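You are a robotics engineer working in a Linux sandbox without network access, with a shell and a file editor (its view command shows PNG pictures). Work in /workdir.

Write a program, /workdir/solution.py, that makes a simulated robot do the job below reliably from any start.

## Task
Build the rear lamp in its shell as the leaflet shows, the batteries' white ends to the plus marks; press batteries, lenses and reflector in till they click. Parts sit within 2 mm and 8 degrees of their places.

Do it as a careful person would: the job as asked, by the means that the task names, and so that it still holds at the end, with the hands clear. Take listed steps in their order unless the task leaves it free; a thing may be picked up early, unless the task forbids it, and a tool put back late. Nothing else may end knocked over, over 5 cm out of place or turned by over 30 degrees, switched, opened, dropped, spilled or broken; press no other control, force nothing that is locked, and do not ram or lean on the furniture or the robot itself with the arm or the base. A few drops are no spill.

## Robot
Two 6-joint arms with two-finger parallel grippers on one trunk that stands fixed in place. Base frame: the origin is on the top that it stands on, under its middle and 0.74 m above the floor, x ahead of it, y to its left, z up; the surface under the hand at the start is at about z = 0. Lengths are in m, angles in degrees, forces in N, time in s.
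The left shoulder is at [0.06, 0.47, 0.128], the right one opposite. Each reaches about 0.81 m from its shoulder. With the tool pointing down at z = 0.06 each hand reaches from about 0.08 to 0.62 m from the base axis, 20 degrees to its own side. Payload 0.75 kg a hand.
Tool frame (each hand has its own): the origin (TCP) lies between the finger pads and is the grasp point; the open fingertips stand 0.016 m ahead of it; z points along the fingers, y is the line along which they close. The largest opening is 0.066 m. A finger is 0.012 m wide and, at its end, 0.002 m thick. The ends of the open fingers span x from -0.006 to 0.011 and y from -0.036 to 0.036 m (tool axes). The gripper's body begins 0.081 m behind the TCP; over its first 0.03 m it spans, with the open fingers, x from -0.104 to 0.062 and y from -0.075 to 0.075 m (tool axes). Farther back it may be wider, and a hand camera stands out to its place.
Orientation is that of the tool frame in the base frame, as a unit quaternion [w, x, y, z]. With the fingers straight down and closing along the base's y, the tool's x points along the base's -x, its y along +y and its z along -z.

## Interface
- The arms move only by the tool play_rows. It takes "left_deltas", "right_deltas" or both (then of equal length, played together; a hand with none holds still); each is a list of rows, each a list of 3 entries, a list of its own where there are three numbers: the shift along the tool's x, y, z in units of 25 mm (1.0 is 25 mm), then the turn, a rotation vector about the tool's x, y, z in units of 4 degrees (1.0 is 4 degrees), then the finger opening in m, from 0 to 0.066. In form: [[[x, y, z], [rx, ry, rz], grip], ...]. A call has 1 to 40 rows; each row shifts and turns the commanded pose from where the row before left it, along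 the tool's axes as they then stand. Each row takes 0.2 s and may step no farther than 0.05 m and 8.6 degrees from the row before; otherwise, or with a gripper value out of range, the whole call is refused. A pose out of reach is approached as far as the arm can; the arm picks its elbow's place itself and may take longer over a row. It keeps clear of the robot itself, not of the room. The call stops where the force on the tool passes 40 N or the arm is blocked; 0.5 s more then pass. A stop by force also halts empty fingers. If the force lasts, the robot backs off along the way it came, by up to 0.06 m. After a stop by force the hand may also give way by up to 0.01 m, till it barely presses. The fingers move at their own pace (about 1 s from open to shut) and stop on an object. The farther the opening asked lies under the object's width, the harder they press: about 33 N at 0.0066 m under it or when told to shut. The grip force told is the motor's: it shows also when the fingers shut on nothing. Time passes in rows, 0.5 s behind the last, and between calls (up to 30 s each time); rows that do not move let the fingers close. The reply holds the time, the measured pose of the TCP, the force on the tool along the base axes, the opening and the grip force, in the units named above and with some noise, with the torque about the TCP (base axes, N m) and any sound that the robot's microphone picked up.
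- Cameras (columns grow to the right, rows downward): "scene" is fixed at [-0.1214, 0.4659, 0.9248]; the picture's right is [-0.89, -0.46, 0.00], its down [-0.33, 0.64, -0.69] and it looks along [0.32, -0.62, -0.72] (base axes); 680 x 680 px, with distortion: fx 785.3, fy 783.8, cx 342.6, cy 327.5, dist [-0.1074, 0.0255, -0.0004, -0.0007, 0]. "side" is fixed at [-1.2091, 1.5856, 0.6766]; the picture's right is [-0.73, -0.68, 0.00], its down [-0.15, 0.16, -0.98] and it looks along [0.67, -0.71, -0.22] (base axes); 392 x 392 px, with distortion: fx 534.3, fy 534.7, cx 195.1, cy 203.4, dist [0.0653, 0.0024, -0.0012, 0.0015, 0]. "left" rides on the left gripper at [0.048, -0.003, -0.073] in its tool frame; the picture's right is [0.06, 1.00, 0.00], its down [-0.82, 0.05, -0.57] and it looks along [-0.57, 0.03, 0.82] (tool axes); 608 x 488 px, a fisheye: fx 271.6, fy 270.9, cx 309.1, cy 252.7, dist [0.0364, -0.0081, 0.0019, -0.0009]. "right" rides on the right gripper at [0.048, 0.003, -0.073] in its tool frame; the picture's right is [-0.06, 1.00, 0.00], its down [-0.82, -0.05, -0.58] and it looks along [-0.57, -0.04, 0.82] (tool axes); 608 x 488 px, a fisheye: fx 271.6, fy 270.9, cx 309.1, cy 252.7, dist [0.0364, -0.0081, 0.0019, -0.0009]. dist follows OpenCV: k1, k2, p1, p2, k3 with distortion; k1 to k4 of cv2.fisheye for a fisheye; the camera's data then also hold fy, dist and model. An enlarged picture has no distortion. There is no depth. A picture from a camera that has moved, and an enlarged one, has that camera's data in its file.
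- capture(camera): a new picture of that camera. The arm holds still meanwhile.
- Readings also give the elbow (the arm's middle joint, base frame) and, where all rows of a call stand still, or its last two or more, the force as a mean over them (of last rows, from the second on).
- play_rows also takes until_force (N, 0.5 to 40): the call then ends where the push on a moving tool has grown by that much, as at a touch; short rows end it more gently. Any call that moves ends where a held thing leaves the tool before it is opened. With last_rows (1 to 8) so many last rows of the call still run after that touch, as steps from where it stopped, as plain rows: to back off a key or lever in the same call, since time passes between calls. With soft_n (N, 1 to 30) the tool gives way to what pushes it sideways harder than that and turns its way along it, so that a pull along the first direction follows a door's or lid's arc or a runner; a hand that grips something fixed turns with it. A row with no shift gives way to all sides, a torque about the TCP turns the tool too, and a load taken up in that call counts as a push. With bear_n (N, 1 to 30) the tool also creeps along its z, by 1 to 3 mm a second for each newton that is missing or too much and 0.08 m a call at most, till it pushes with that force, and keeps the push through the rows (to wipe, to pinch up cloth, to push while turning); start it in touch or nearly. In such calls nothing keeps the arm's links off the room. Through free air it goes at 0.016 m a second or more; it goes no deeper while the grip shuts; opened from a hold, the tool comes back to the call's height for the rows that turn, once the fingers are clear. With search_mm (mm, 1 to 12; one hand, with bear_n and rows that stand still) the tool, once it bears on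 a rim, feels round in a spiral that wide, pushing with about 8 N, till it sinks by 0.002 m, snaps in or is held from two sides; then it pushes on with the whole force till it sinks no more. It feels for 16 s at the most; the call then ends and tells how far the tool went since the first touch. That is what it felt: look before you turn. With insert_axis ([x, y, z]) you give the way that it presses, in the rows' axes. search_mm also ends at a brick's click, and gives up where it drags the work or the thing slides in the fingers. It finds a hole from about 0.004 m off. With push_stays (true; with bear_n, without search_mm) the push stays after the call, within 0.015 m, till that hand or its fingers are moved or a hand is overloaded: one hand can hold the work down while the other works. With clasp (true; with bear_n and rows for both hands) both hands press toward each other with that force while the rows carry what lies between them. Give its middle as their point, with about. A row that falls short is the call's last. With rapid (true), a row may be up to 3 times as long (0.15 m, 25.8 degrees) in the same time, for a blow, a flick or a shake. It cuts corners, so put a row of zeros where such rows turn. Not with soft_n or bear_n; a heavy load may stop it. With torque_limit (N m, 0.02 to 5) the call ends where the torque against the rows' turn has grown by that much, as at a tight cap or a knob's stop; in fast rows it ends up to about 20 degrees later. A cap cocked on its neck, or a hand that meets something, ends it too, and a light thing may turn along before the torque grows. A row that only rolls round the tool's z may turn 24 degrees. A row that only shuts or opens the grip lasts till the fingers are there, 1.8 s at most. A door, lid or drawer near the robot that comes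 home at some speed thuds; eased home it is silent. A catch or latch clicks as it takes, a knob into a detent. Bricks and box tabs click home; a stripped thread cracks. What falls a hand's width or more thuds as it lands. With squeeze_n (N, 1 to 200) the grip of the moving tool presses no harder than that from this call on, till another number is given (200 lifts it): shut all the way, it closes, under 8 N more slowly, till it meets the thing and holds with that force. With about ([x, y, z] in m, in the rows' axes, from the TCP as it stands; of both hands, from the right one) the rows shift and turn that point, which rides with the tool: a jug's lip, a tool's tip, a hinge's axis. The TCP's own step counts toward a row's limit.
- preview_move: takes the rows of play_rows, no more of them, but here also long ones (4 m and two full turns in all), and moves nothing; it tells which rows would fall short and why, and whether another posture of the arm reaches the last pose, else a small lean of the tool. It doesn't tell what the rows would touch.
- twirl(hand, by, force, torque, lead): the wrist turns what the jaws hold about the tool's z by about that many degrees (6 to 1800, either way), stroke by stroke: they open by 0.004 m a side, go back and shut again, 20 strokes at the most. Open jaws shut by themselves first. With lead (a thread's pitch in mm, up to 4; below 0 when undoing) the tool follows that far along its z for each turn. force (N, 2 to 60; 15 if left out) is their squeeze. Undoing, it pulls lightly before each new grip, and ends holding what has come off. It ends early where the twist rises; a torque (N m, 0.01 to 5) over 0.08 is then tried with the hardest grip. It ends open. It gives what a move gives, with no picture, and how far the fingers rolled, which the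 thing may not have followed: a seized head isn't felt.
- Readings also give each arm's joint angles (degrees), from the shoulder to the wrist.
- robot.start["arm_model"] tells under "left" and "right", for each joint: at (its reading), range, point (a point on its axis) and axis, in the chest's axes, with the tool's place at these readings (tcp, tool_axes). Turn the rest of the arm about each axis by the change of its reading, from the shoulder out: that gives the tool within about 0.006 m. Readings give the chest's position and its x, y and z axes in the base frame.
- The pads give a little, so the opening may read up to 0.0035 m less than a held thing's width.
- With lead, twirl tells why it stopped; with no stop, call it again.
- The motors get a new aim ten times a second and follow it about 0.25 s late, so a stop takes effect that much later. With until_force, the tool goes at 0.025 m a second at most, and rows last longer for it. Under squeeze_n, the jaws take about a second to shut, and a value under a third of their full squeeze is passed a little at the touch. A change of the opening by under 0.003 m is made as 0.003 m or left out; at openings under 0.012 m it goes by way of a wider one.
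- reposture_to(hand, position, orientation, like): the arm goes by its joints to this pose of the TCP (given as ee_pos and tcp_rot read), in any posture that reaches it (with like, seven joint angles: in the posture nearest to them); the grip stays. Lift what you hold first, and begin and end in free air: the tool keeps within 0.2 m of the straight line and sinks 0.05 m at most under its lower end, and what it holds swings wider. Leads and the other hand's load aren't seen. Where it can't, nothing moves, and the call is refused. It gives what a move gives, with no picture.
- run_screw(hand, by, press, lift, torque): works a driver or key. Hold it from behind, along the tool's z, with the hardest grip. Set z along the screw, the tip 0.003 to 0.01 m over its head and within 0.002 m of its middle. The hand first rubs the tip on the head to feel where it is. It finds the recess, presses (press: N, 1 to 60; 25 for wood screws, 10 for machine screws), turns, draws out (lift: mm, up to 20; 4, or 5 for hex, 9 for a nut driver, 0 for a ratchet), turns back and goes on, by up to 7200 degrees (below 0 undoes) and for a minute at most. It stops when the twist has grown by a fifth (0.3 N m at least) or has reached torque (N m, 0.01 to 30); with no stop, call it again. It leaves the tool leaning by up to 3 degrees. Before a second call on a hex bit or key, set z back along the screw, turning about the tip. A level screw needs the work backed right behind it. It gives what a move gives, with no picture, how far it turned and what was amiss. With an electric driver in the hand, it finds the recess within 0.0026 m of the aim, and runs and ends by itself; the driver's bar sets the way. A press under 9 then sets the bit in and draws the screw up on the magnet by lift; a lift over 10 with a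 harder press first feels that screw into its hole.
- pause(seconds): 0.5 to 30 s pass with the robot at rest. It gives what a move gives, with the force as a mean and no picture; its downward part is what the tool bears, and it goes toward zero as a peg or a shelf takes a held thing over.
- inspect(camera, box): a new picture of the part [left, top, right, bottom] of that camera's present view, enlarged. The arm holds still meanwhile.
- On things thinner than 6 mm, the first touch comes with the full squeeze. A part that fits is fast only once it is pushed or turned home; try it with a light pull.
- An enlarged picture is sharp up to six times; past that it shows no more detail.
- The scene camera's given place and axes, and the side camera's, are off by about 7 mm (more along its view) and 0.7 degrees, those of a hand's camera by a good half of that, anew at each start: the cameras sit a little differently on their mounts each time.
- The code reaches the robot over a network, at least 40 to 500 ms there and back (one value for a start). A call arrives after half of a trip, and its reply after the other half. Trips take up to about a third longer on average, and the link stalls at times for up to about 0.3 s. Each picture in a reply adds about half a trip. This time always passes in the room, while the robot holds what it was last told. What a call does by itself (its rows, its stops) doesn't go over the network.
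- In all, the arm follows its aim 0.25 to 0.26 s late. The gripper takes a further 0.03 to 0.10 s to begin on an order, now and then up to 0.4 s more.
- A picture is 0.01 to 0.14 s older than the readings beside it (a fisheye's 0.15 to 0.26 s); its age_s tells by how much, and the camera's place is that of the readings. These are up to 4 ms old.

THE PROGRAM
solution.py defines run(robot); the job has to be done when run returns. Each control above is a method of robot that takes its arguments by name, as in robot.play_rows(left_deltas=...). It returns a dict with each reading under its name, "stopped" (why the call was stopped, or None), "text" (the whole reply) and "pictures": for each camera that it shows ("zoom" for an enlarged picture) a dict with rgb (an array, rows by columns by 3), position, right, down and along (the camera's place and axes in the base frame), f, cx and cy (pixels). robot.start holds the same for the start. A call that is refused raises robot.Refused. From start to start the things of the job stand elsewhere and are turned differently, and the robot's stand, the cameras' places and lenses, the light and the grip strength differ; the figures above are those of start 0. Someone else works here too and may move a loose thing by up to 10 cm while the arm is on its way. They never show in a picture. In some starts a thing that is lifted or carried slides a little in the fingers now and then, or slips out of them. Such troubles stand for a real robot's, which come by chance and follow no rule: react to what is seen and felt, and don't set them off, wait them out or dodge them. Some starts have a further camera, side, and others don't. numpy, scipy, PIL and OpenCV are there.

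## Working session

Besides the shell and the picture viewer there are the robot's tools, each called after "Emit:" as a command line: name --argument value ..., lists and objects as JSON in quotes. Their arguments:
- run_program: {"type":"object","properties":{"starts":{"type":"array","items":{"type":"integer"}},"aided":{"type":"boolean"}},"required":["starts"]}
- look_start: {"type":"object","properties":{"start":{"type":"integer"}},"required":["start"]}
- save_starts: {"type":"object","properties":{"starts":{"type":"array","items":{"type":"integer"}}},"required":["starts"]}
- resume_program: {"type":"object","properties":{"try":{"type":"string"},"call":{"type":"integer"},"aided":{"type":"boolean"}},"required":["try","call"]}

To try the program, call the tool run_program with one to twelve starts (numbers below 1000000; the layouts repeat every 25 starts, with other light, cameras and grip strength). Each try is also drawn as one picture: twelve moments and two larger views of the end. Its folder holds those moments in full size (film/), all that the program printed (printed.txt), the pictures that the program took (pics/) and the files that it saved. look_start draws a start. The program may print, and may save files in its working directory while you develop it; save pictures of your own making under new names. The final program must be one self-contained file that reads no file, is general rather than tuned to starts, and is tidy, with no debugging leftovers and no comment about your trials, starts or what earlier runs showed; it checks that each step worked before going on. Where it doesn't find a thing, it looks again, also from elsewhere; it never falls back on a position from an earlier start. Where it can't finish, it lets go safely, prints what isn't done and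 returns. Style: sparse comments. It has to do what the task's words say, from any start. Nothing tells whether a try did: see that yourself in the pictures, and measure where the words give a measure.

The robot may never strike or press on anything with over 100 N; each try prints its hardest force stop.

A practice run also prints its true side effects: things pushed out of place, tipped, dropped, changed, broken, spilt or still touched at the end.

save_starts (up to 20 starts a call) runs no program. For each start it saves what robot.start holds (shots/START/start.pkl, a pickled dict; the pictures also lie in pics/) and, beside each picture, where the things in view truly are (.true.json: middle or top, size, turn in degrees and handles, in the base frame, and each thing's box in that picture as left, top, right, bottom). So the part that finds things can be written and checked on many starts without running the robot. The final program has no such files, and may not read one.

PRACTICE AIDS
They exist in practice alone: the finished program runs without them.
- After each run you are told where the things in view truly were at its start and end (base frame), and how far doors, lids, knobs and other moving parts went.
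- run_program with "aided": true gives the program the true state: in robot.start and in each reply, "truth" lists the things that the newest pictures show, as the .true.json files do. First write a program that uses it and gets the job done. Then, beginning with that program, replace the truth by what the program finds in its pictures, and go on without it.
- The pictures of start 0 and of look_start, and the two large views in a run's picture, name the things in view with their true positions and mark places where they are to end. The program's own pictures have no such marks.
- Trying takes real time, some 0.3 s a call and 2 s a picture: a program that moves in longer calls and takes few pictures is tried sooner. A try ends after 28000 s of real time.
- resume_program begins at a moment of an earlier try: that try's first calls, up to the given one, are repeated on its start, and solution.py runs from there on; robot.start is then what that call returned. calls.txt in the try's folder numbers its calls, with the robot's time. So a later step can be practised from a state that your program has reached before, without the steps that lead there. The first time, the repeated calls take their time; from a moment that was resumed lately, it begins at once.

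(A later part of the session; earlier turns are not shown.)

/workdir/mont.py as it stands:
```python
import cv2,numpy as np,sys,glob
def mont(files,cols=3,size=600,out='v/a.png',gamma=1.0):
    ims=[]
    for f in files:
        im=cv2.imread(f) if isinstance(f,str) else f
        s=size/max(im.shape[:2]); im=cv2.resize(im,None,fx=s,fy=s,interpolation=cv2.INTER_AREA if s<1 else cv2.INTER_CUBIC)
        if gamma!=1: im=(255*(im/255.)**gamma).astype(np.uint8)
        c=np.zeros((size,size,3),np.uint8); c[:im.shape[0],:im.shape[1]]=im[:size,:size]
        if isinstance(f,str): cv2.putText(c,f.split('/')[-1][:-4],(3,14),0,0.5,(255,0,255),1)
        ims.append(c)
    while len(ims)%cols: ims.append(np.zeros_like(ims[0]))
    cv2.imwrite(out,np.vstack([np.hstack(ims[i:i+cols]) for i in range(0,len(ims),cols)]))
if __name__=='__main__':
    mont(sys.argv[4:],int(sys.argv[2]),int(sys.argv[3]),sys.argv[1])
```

View /workdir/v/a.png

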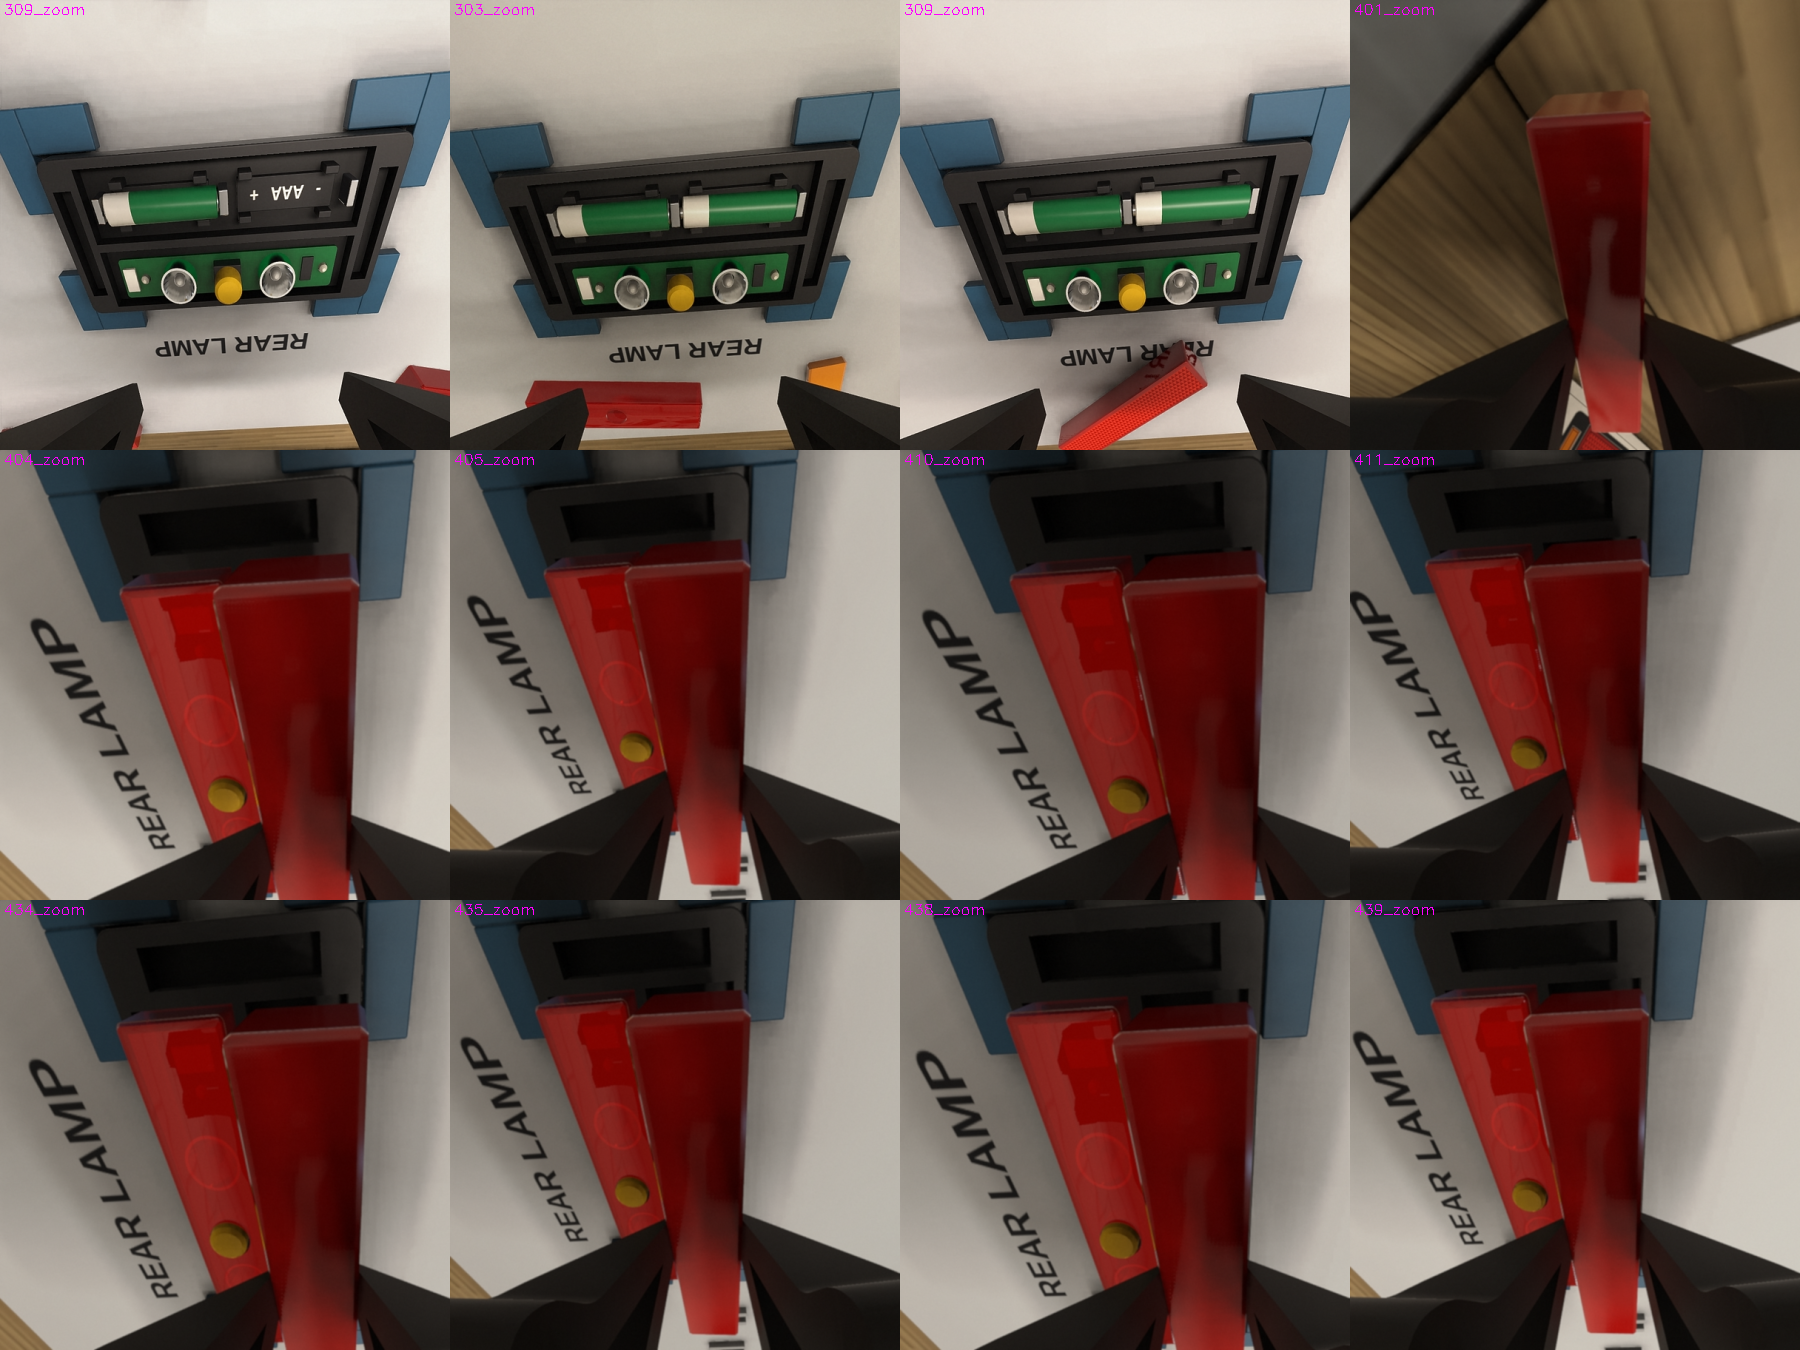

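```bash
cd /workdir; R=runs/045_start; python3 mont.py v/a.png 2 450 ${R}118/pics/362_zoom.png ${R}118/pics/359_zoom.png; ./mk.sh; cat mk.sh; cat dev.py
```

```text
#!/bin/bash
# dev build
cd /workdir; cat src/a_geom.py dbg0.py src/[b-z]*.py dbg1.py "$@" > solution.py; python3 -c "import solution"
import pickle, json, glob, time, sys
for _f in sorted(glob.glob('/workdir/src/*.py')): exec(compile(open(_f).read(),_f,'exec'))
from mont import mont
np.set_printoptions(precision=2, suppress=True, linewidth=170)
def campose(pic): return pose(np.array(pic['position'])*1000, Rotation.from_matrix(np.array([pic['right'],pic['down'],pic['along']]).T).as_matrix())
def loadpic(f):
    j=json.load(open(f[:-4]+'.json')); j['rgb']=cv2.imread(f)[...,::-1].copy(); return j
def overlay(view, items, scale=2, gamma=0.6, covers=()):
    im=(255*(view.rgb[...,::-1]/255.)**gamma).astype(np.uint8)
    im=cv2.resize(im,None,fx=scale,fy=scale,interpolation=cv2.INTER_CUBIC)
    for k,it in enumerate(items):
        uv,n,w,J=visible_edges(it[0],it[1],view,it[2] if len(it)>2 else covers)
        for p in uv: cv2.circle(im,tuple(np.rint(((p+0.5)*scale-0.5)*16).astype(int)),int(16*1.1),[(0,255,255),(255,0,255),(255,255,0),(0,255,0)][k%4],-1,cv2.LINE_AA,4)
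    return im
def refine(make, par, free, views, Ts, doubt, covers=None, iters=6, width=1.2, verbose=True):
    """bundle adjustment of shape parameters and poses"""
    par=dict(par); Ts=list(Ts)
    for it in range(iters):
        sh=make(par); k=len(free); A=np.eye(k)*0.5; b=np.zeros(k); sc=[]
        pert=[make({**par,n:par[n]+0.002}) for n in free]
        for i,v in enumerate(views):
            cov=covers[i] if covers else ()
            f=fit(sh,v,Ts[i],doubt,cov,tries=120); Ts[i]=T=f.T; sc.append(f.score)
            eye=inv(T)[:3,3]; rows=sh.edges(eye); uv,n,w,J=visible_edges(sh,T,v,cov)
            if len(uv)<12: continue
            alluv=v.pixels(carry(T,rows[:,:3]))
            from scipy.spatial import cKDTree
            idx=cKDTree(alluv).query(uv)[1]
            Jp=[]
            for s in pert:
                r2=s.edges(eye)
                Jp.append(((v.pixels(carry(T,r2[idx,:3]))-uv)*n).sum(1)/0.002 if len(r2)==len(rows) else np.zeros(len(uv)))
            Jp=np.array(Jp).T
            place,merit=edge_peaks(v,uv,n,9)
            wd=max(width,3.0-0.6*it)
            like=merit*np.exp(-0.5*(place/wd)**2); share=like/(like.sum(1,keepdims=True)+0.15)
            ww=share.sum(1)*w; r=(share*place).sum(1)*w
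            Hpp=J.T@(J*ww[:,None])+np.diag(1/np.array(doubt,float)**2)*0.2; Hpq=J.T@(Jp*ww[:,None])
            A+=Jp.T@(Jp*ww[:,None])-Hpq.T@np.linalg.solve(Hpp,Hpq); b+=Jp.T@r-Hpq.T@np.linalg.solve(Hpp,J.T@r)
        d=np.linalg.solve(A,b)
        for n_,x in zip(free,d): par[n_]+=x
        if verbose: print(it,'score',np.mean(sc).round(3),'step',abs(d).max().round(3))
    sd=np.sqrt(np.diag(np.linalg.inv(A)))
    print(', '.join(f'{n}={par[n]:.2f}({s:.2f})' for n,s in zip(free,sd)))
    return par,Ts
```

View /workdir/v/a.png

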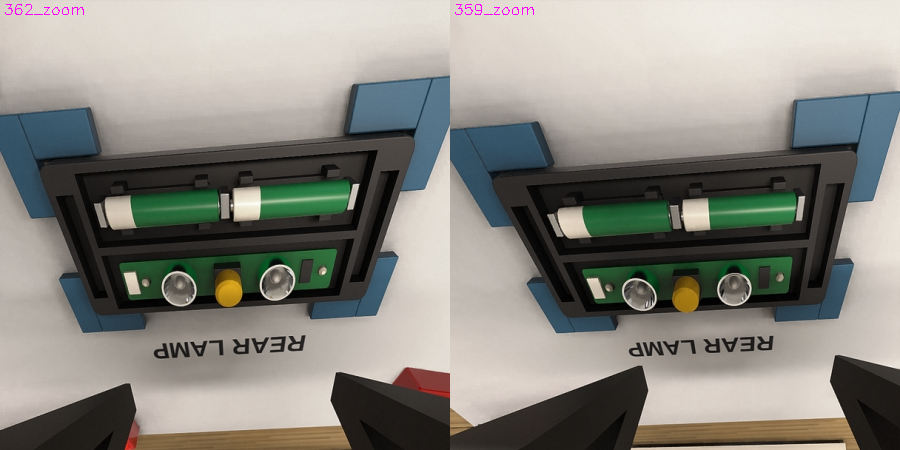

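Emit:
run_program --starts '[116,119]' --aided true

```text
start 116: the program ran to its end; ended at 1080 s after 536 calls; force stops 0; side effects: none; picture: runs/046_start116/film.png
truly, at the start (base frame, m): circuit board middle [0.069, -0.196, 0.006], turned -139.0 degrees; mirror cup middle [0.431, -0.029, 0.009], turned 103.0 degrees; mirror cup middle [0.258, -0.224, 0.009], turned 92.0 degrees; lamp button middle [0.322, -0.109, 0.01], turned -97.0 degrees; battery middle [0.297, -0.352, 0.009], turned -102.0 degrees; side lens middle [0.387, -0.097, 0.007], turned -44.0 degrees; battery middle [0.262, -0.355, 0.014], turned -90.0 degrees; side lens middle [0.358, -0.334, 0.007], turned 47.0 degrees; lamp lens middle [0.133, -0.047, 0.011], turned 3.0 degrees; reflector middle [0.388, -0.423, 0.014], turned -125.0 degrees; new jockey wheel middle [0.238, 0.355, 0.015], turned -90.0 degrees; cage plate middle [0.44, 0.222, 0.014], turned -90.0 degrees; new jockey wheel middle [0.238, 0.27, 0.015], turned -90.0 degrees; leaflet middle [0.629, 0.25, 0.133], turned -90.0 degrees; thumb nut middle [0.277, 0.188, 0.013], turned -90.0 degrees; lamp shell middle [0.33, -0.21, 0.012], turned -90.0 degrees
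truly, at the end (base frame, m): circuit board middle [0.344, -0.209, 0.018], turned -90.0 degrees; mirror cup middle [0.344, -0.187, 0.019], turned 170.0 degrees; lamp button middle [0.344, -0.209, 0.027], turned 127.0 degrees; battery middle [0.317, -0.234, 0.016], turned -89.0 degrees; side lens middle [0.33, -0.148, 0.018], turned 90.0 degrees; battery middle [0.317, -0.185, 0.016], turned -90.0 degrees; side lens middle [0.331, -0.271, 0.018], turned -90.0 degrees; lamp lens middle [0.344, -0.21, 0.018], turned 90.0 degrees; reflector middle [0.317, -0.21, 0.018], turned -90.0 degrees; lamp shell middle [0.33, -0.21, 0.012], turned -90.0 degrees; new jockey wheel middle [0.238, 0.355, 0.015], turned -90.0 degrees; leaflet middle [0.629, -0.237, 0.133], turned -91.0 degrees; cage plate middle [0.44, 0.222, 0.014], turned -90.0 degrees; new jockey wheel middle [0.238, 0.27, 0.015], turned -90.0 degrees; scrap tray middle [0.295, 0.082, 0.011], turned -90.0 degrees; worn jockey wheel middle [0.47, 0.053, 0.003], turned -90.0 degrees
The rear lamp is built.

start 119: the program ran to its end; ended at 1103 s after 869 calls; force stops 0; side effects: none; picture: runs/046_start119/film.png
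truly, at the start (base frame, m): circuit board middle [0.277, -0.034, 0.015], turned -30.0 degrees; mirror cup middle [0.122, -0.072, 0.005], turned 94.0 degrees; mirror cup middle [0.297, -0.321, 0.009], turned -87.0 degrees; lamp button middle [0.409, -0.377, 0.01], turned -91.0 degrees; battery middle [0.218, -0.335, 0.014], turned -90.0 degrees; side lens middle [0.082, -0.232, 0.003], turned -77.0 degrees; battery middle [0.317, -0.37, 0.009], turned -105.0 degrees; side lens middle [0.406, -0.116, 0.007], turned 135.0 degrees; lamp lens middle [0.112, -0.164, 0.011], turned -167.0 degrees; reflector middle [0.114, -0.32, 0.011], turned 133.0 degrees; leaflet middle [0.595, -0.307, 0.133], turned -94.0 degrees; new jockey wheel middle [0.238, 0.355, 0.015], turned -90.0 degrees; lamp shell middle [0.33, -0.21, 0.012], turned -90.0 degrees; cage plate middle [0.44, 0.222, 0.014], turned -90.0 degrees; new jockey wheel middle [0.238, 0.27, 0.015], turned -90.0 degrees; leaflet middle [0.629, 0.25, 0.133], turned -90.0 degrees
truly, at the end (base frame, m): circuit board middle [0.344, -0.209, 0.018], turned -90.0 degrees; mirror cup middle [0.345, -0.231, 0.019], turned -57.0 degrees; lamp button middle [0.344, -0.21, 0.027], turned 25.0 degrees; battery middle [0.317, -0.185, 0.016], turned -90.0 degrees; side lens middle [0.33, -0.148, 0.018], turned 90.0 degrees; battery middle [0.317, -0.234, 0.016], turned -90.0 degrees; side lens middle [0.33, -0.271, 0.018], turned -90.0 degrees; lamp lens middle [0.344, -0.21, 0.018], turned -90.0 degrees; reflector middle [0.317, -0.21, 0.018], turned 90.0 degrees; lamp shell middle [0.33, -0.21, 0.012], turned -90.0 degrees; leaflet middle [0.595, -0.307, 0.133], turned -94.0 degrees; new jockey wheel middle [0.238,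 0.355, 0.015], turned -90.0 degrees; scrap tray middle [0.295, 0.082, 0.011], turned -90.0 degrees; worn jockey wheel middle [0.47, 0.053, 0.003], turned -90.0 degrees; cage plate middle [0.44, 0.222, 0.014], turned -90.0 degrees; new jockey wheel middle [0.238, 0.27, 0.015], turned -90.0 degrees
The rear lamp is built.
```

```bash
cd /workdir; sed -n 400,466p runs/045_start116/calls.txt | tr '\n' ';'; echo; python3 lg.py 046 | sed 's/ pv!//g; s/ pv//g' | cut -c1-2500; grep -c preview runs/046_start119/log.txt; grep -c preview_move runs/045_start119/calls.txt; head -c 900 shots/0/pics/000_scene.true.json; cat dbg0.py dbg1.py
```

```text
400 798.8 s play_rows;401 800.9 s play_rows;402 802.8 s play_rows;403 804.9 s play_rows;404 806.6 s play_rows;405 808.8 s play_rows;406 810.5 s play_rows;407 812.2 s play_rows;408 814.2 s play_rows;409 816.7 s play_rows;410 817.1 s inspect;411 817.8 s inspect;412 820.3 s play_rows;413 822.5 s play_rows;414 824.6 s play_rows;415 825.0 s inspect;416 825.6 s inspect;417 828.2 s play_rows;418 830.4 s play_rows;419 832.5 s play_rows;420 834.6 s play_rows;421 836.7 s play_rows;422 838.8 s play_rows;423 840.5 s play_rows;424 842.6 s play_rows;425 844.5 s play_rows;426 846.6 s play_rows;427 848.4 s play_rows;428 850.5 s play_rows;429 852.4 s play_rows;430 854.3 s play_rows;431 856.4 s play_rows;432 858.1 s play_rows;433 860.2 s play_rows;434 862.1 s play_rows;435 864.9 s play_rows;436 865.3 s inspect;437 866.0 s inspect;438 868.5 s play_rows;439 868.9 s inspect;440 869.7 s inspect;441 872.4 s play_rows;442 874.5 s play_rows;443 876.6 s play_rows;444 878.8 s play_rows;445 880.9 s play_rows;446 883.0 s play_rows;447 884.8 s play_rows;448 886.9 s play_rows;449 888.6 s play_rows;450 890.3 s play_rows;451 892.4 s play_rows;452 894.2 s play_rows;453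 896.3 s play_rows;454 898.0 s play_rows;455 899.7 s play_rows;456 901.6 s play_rows;457 904.3 s play_rows;458 904.7 s inspect;459 905.4 s inspect;460 908.0 s play_rows;461 910.1 s play_rows;462 912.2 s play_rows;463 914.4 s play_rows;464 916.5 s play_rows;465 916.9 s inspect;466 917.6 s inspect;
== 046_start116
........ ? |  19 circuit board c0.22 t1. o.76 w10.9.. e0.2. ? |  28 mirror cup c0.01 t0. o.81 w14.2.. e0.1.. ? |  39 mirror cup c0.16 t5. o.80 w14.2.. e0.1.. ? |  50 button c0.00 t0. o.81 w10.2.. e0.1 ODD [('cup', [12, 22, 7], 3), ('butt', [12, 0, 15], 0)]. ODD []. ? ? |  62 battery c0.10 t2. o.57 w9.20.. e3.2 snap ? |  70 battery c0.53 t7. o.64 w9.20.. snap.... ? |  84 lamp lens c0.10 t0. o.60 w23.1.. e1.9 snap ? ? |  93 reflector c0.28 t4. o.59 w23.1.. e0.5. snap. ? ? | 104 side lens c8.36 t44 restage 0.02 5.00 o.67 w38.3 ? | 108 side lens c5.62 t47 o.73 w38.3.. e0.8. snap. ? ? | 121 side lens c5.06 t44 o.63 w38.3.... e1.0. snap. END 1076.10.
   shell [0.52 0.56 0.73] fitted [0.55 0.61 0.66] held [0.56 0.58 0.68] fingers ['0.92'] low 234
== 046_start119
........ ? |  19 circuit board c0.49 t4. o.83 w10.9.. e0.7. ? |  28 mirror cup c0.00 t0. o.73 w13.8.. e0.2.. ? |  39 mirror cup c0.02 t0. o.79 w13.6.. e0.2.. ? |  50 button c0.00 t0. o.81 w10.5.... e0.2.. ? |  65 battery c0.03 t2. o.61 w9.20.. e0.1 snap ? ? |  74 battery c3.49 t13 o.60 w9.20.. e0.2 snap.... ? |  89 lamp lens c0.24 t1. o.65 w23.1.. e4.3 snap ? |  97 reflector cinf t17 restage 3.02 0.00 o.62 w23.0 ? | 101 reflector c0.01 t0. o.75 w23.0.. e0.7. snap. ? ? | 112 side lens cinf t89 restage 0.05 5.02 o.76 w38.2 ? ? | 117 side lens c5.04 t44 o.81 w38.2.. e0.6. snap. ? ? | 130 side lens c6.21 t45 restage 0.41 4.91 o.73 w38.2 ? ? ? ? | 137 side lens c4.90 t44 o.72 w38.2.. e0.4. snap. END 1100.00.
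   shell [0.61 0.68 0.77] fitted [0.65 0.69 0.74] held [0.59 0.65 0.7 ] fingers ['0.94'] low 251
261
267
{"time_s": 0.0, "things": [{"name": "circuit board", "centre": [0.253, -0.012, 0.013], "size": [0.098, 0.017, 0.013], "yaw": -26.0, "tilt": 11, "foot_top_z": [0.0, 0.025], "box": [239, 448, 288, 507]}, {"name": "mirror cup", "centre": [0.438, -0.322, 0.009], "size": [0.014, 0.014, 0.01], "yaw": 26.0, "tilt": 0, "foot_top_z": [0.004, 0.014], "box": [260, 288, 270, 299]}, {"name": "mirror cup", "centre": [0.179, -0.326, 0.005], "size": [0.014, 0.014, 0.01], "yaw": 88.0, "tilt": 0, "foot_top_z": [0.0, 0.01], "box": [401, 341, 412, 352]}, {"name": "lamp button", "centre": [0.076, -0.182, 0.006], "size": [0.012, 0.012, 0.012], "yaw": -29.0, "tilt": 0, "foot_top_z": [0.0, 0.012], "box": [427, 431, 436, 442]}, {"name": "battery", "centre": [0.219, -0.313, 0.009], "size": [0.044, 0.01, 0.01], "yaw": -84.0, "tilt": 0, "foot_top_z": [0.004, 0.014], "box": [372, 330, 388, 353]}, {"name": "side lensimport os, time
TRUTH, KIN = {}, []
np.set_printoptions(precision=2, suppress=True, linewidth=200)
def note(*a):
    with open('log.txt', 'a') as f:
        f.write(' '.join(f'{x:.2f}' if isinstance(x, float) else str(x) for x in a) + '\n')

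_fit, _n = fit, [0]
def fit(shape, view, guess, doubts, covers=(), tries=1500):
    T, score = _fit(shape, view, guess, doubts, covers, tries)
    if not hasattr(view, 'no'):
        _n[0] += 1; view.no = _n[0]; view.fits = []
    view.fits.append((score, shape, T, covers))
    im = (255 * (view.rgb[..., ::-1] / 255.) ** 0.75).astype(np.uint8)
    k = 608 / len(im); im = cv2.resize(im, (608, 608), interpolation=cv2.INTER_CUBIC)
    best = {}
    for f in view.fits:
        if f[0] >= best.get(id(f[1]), (0,))[0]: best[id(f[1])] = f
    for j, (sc, sh, TT, cov) in enumerate(sorted(best.values(), key=lambda f: -f[0])[:2]):
        uv = visible_edges(sh, inv(view.camera) @ TT, view, [(c, inv(view.camera) @ w, g) for c, w, g in cov])[0]
        for p in uv: cv2.circle(im, tuple(np.rint(((p + 0.5) * k - 0.5) * 16).astype(int)), 14, [(0, 255, 255), (255, 0, 255)][j], -1, cv2.LINE_AA, 4)
        cv2.putText(im, f'{view.no} {sc:.2f}', (5, 40 + 22 * j), 0, 0.7, (0, 0, 255), 2)
    cv2.imwrite(f'o{view.no:03d}.jpg', im)
    note(f'      [{view.no}]', end := '') if False else None
    LAST[0] = view.no
    return T, score
LAST = [0]
_note = note
def note(*a): _note(f'{LAST[0]:3d}', *a)
def finish(job):
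    np.save('kin.npy', KIN)
    note('END', job.arm.reply['time_s'])
    if job.body.fixture is not None:
        with suppress(Trouble): job.plan.gaze(job.body.fixture[:3, 3], 200, 15, 0); job.see_shell()
_see_held = Job.see_held
def see_held(self, covers=()):
    look = self.arm.look
    def spy(points):
        v = look(points)
        if self.part.kind.long:
            import pickle
            pickle.dump(dict(rgb=v.rgb, f=v.f, cx=v.centre[0], cy=v.centre[1], camera=v.camera, grip=self.arm.grip, held=self.held, kind=self.part.kind.name, width=self.arm.width, shell=self.shell if covers else None), open(f'held{_n[0] + 1:03d}.pkl', 'wb'))
        return v
    self.arm.look = spy
    try: _see_held(self, covers)
    finally: del self.arm.look
Job.see_held = see_held
_note2 = note
def note(*a):
    _note2(*a)
    if a[0] in ('  fitted', '  engaged', 'TROUBLE', '  shell') and TRUTH.get('now') and NAME[0]:
        th = TRUTH['now']; S = [t for t in th if t['name'] == 'lamp shell']
        if S:
            near = [(t['name'].split()[-1][:4], (1000 * (np.array(t['centre']) - S[0]['centre'])).round().astype(int).tolist(), round(t.get('tilt', 0))) for t in th if t['name'].split()[-1] in ('board', 'cup', 'button', 'battery', 'lens', 'reflector')]
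            bad = [n for n in near if abs(n[1][0]) < 40 and abs(n[1][1]) < 75 and n[1][2] < 22 and n[0] in ('boar', 'cup', 'butt') and (n[2] > 5 or abs(n[1][0] - 14) > 1)]
            if bad != NAME[1]: _note2('      ODD', bad)
            NAME[1] = bad
NAME = [1, []]
```

```bash
cd /workdir; grep inspect runs/045_start116/calls.txt | awk '{print $1}' > /tmp/a; ls runs/045_start116/pics | grep zoom.png | cut -d_ -f1 > /tmp/b; paste /tmp/a /tmp/b | awk '$2>370 && $2<760' | tr '\t\n' ': '; grep -c . /tmp/a /tmp/b
```

```text
326:371 328:373 330:375 332:377 334:379 336:381 338:383 340:386 342:388 344:390 347:393 355:401 357:404 358:405 363:410 364:411 386:434 387:435 390:438 391:439 410:459 411:460 415:464 416:465 436:486 437:487 439:489 440:490 458:509 459:510 465:516 466:517 485:537 486:538 489:541 490:542 513:566 532:586 534:588 537:591 543:597 545:599 546:600 550:604 551:605 571:626 572:627 575:630 576:631 594:650 595:651 599:655 600:656 621:678 622:679 625:682 626:683 647:704 648:705 651:708 652:709 673:731 674:732 677:735 678:736 /tmp/a:212
/tmp/b:212
```

```bash
cd /workdir; cat > solution.py <<'E'
def run(robot):
    r = robot.inspect(camera='right', box=[150, 0, 460, 310])
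    print(robot.start['text'] if 'text' in robot.start else '')
    for t in r['truth']:
        if t['name'] in ('reflector', 'lamp lens', 'lamp shell', 'battery'):
            print(t)
    robot.inspect(camera='scene', box=[280, 330, 380, 430])
E
```

```text
(no output)
```

Emit:
resume_program --try "045_start116" --call 381 --aided true

```text
start 116: the program ran to its end; ended at 766 s after 2 calls; force stops 0; side effects: lamp reflector is still touched; picture: runs/047_start116/film.png
truly, at the start (base frame, m): circuit board middle [0.069, -0.196, 0.006], turned -139.0 degrees; mirror cup middle [0.431, -0.029, 0.009], turned 103.0 degrees; mirror cup middle [0.258, -0.224, 0.009], turned 92.0 degrees; lamp button middle [0.322, -0.109, 0.01], turned -97.0 degrees; battery middle [0.297, -0.352, 0.009], turned -102.0 degrees; side lens middle [0.387, -0.097, 0.007], turned -44.0 degrees; battery middle [0.262, -0.355, 0.014], turned -90.0 degrees; side lens middle [0.358, -0.334, 0.007], turned 47.0 degrees; lamp lens middle [0.133, -0.047, 0.011], turned 3.0 degrees; reflector middle [0.388, -0.423, 0.014], turned -125.0 degrees; new jockey wheel middle [0.238, 0.355, 0.015], turned -90.0 degrees; cage plate middle [0.44, 0.222, 0.014], turned -90.0 degrees; new jockey wheel middle [0.238, 0.27, 0.015], turned -90.0 degrees; leaflet middle [0.629, 0.25, 0.133], turned -90.0 degrees; thumb nut middle [0.277, 0.188, 0.013], turned -90.0 degrees; lamp shell middle [0.33, -0.21, 0.012], turned -90.0 degrees
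truly, at the end (base frame, m): circuit board middle [0.344, -0.21, 0.018], turned -90.0 degrees; mirror cup middle [0.345, -0.188, 0.019], turned 149.0 degrees; lamp button middle [0.344, -0.21, 0.027], turned 127.0 degrees; battery middle [0.317, -0.234, 0.016], turned -90.0 degrees; side lens middle [0.387, -0.097, 0.007], turned -44.0 degrees; battery middle [0.317, -0.185, 0.015], turned -90.0 degrees; side lens middle [0.358, -0.334, 0.007], turned 47.0 degrees; lamp lens middle [0.344, -0.209, 0.018], turned 90.0 degrees; reflector middle [0.317, -0.209, 0.033], turned -90.0 degrees; lamp shell middle [0.33, -0.209, 0.011], turned -90.0 degrees; new jockey wheel middle [0.238, 0.355, 0.015], turned -90.0 degrees; scrap tray middle [0.295, 0.082, 0.011], turned -90.0 degrees; leaflet middle [0.629, -0.237, 0.133], turned -91.0 degrees; worn jockey wheel middle [0.47, 0.053, 0.003], turned -90.0 degrees; cage plate middle [0.44, 0.222, 0.014], turned -90.0 degrees; new jockey wheel middle [0.238, 0.27, 0.015], turned -90.0 degrees
time_s: 764.5
left_ee_pos: [0.3952, 0.4694, 0.2031]
left_tcp_rot: [-0.006, 0.003, 1.0, 0.003]
left_wrist_force: [0.2, -0.2, 0.5]
left_mean force: [0.36, 0.16, -0.3]
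left_ft_torque: [0.06, -0.01, -0.03]
left_width: 0.066
left_finger_force: 0.1
left_joint angles: [0.3, -3.9, 0.0, 99.4, -0.3, 85.3, 0.0]
left_elbow: [0.0989, 0.47, 0.4311]
right_ee_pos: [0.3178, -0.2095, 0.0518]
right_tcp_rot: [0.092, -0.693, 0.708, 0.098]
right_wrist_force: [-6.1, -5.6, 8.1]
right_mean force: [-6.08, -5.28, 7.61]
right_ft_torque: [0.19, 0.12, -0.02]
right_width: 0.0208
right_finger_force: 32.8
right_joint angles: [38.7, 5.7, 0.0, 120.3, 17.0, 45.8, -61.1]
right_elbow: [0.13, -0.4143, 0.4209]
right joints allow a turn about the tool's z of: [230.0, -110.0]
chest position: [0.0, 0.0, 0.1282]
chest axes: [[1.0, 0.0, 0.0001], [0.0, 1.0, -0.0001], [-0.0001, 0.0001, 1.0]]
{'name': 'battery', 'centre': [0.317, -0.234, 0.016], 'size': [0.044, 0.01, 0.01], 'yaw': -90.0, 'tilt': 4, 'foot_top_z': [0.01, 0.021]}
{'name': 'battery', 'centre': [0.317, -0.185, 0.015], 'size': [0.044, 0.01, 0.01], 'yaw': -90.0, 'tilt': 4, 'foot_top_z': [0.01, 0.021]}
{'name': 'lamp lens', 'centre': [0.344, -0.209, 0.018], 'size': [0.109, 0.024, 0.022], 'yaw': 90.0, 'tilt': 0, 'foot_top_z': [0.007, 0.029]}
{'name': 'reflector', 'centre': [0.317, -0.209, 0.033], 'size': [0.109, 0.024, 0.022], 'yaw': -90.0, 'tilt': 93, 'foot_top_z': [0.02, 0.045]}
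{'name': 'lamp shell', 'centre': [0.33, -0.209, 0.011], 'size': [0.136, 0.058, 0.015], 'yaw': -90.0, 'tilt': 0, 'foot_top_z': [0.004, 0.019]}
```

```bash
cd /workdir; ls runs/045_start116/pics | grep zoom.png | cut -d_ -f1 | awk '$1>318 && $1<402' | tr '\n' ' '; R=runs/045_start116/pics; python3 mont.py v/a.png 5 380 $(ls $R/*zoom.png | awk -F/ '{n=substr($4,1,3)+0} n>=340 && n<=401')
```

```text
321 328 330 331 335 336 349 361 363 365 369 371 373 375 377 379 381 383 386 388 390 393 401 
```

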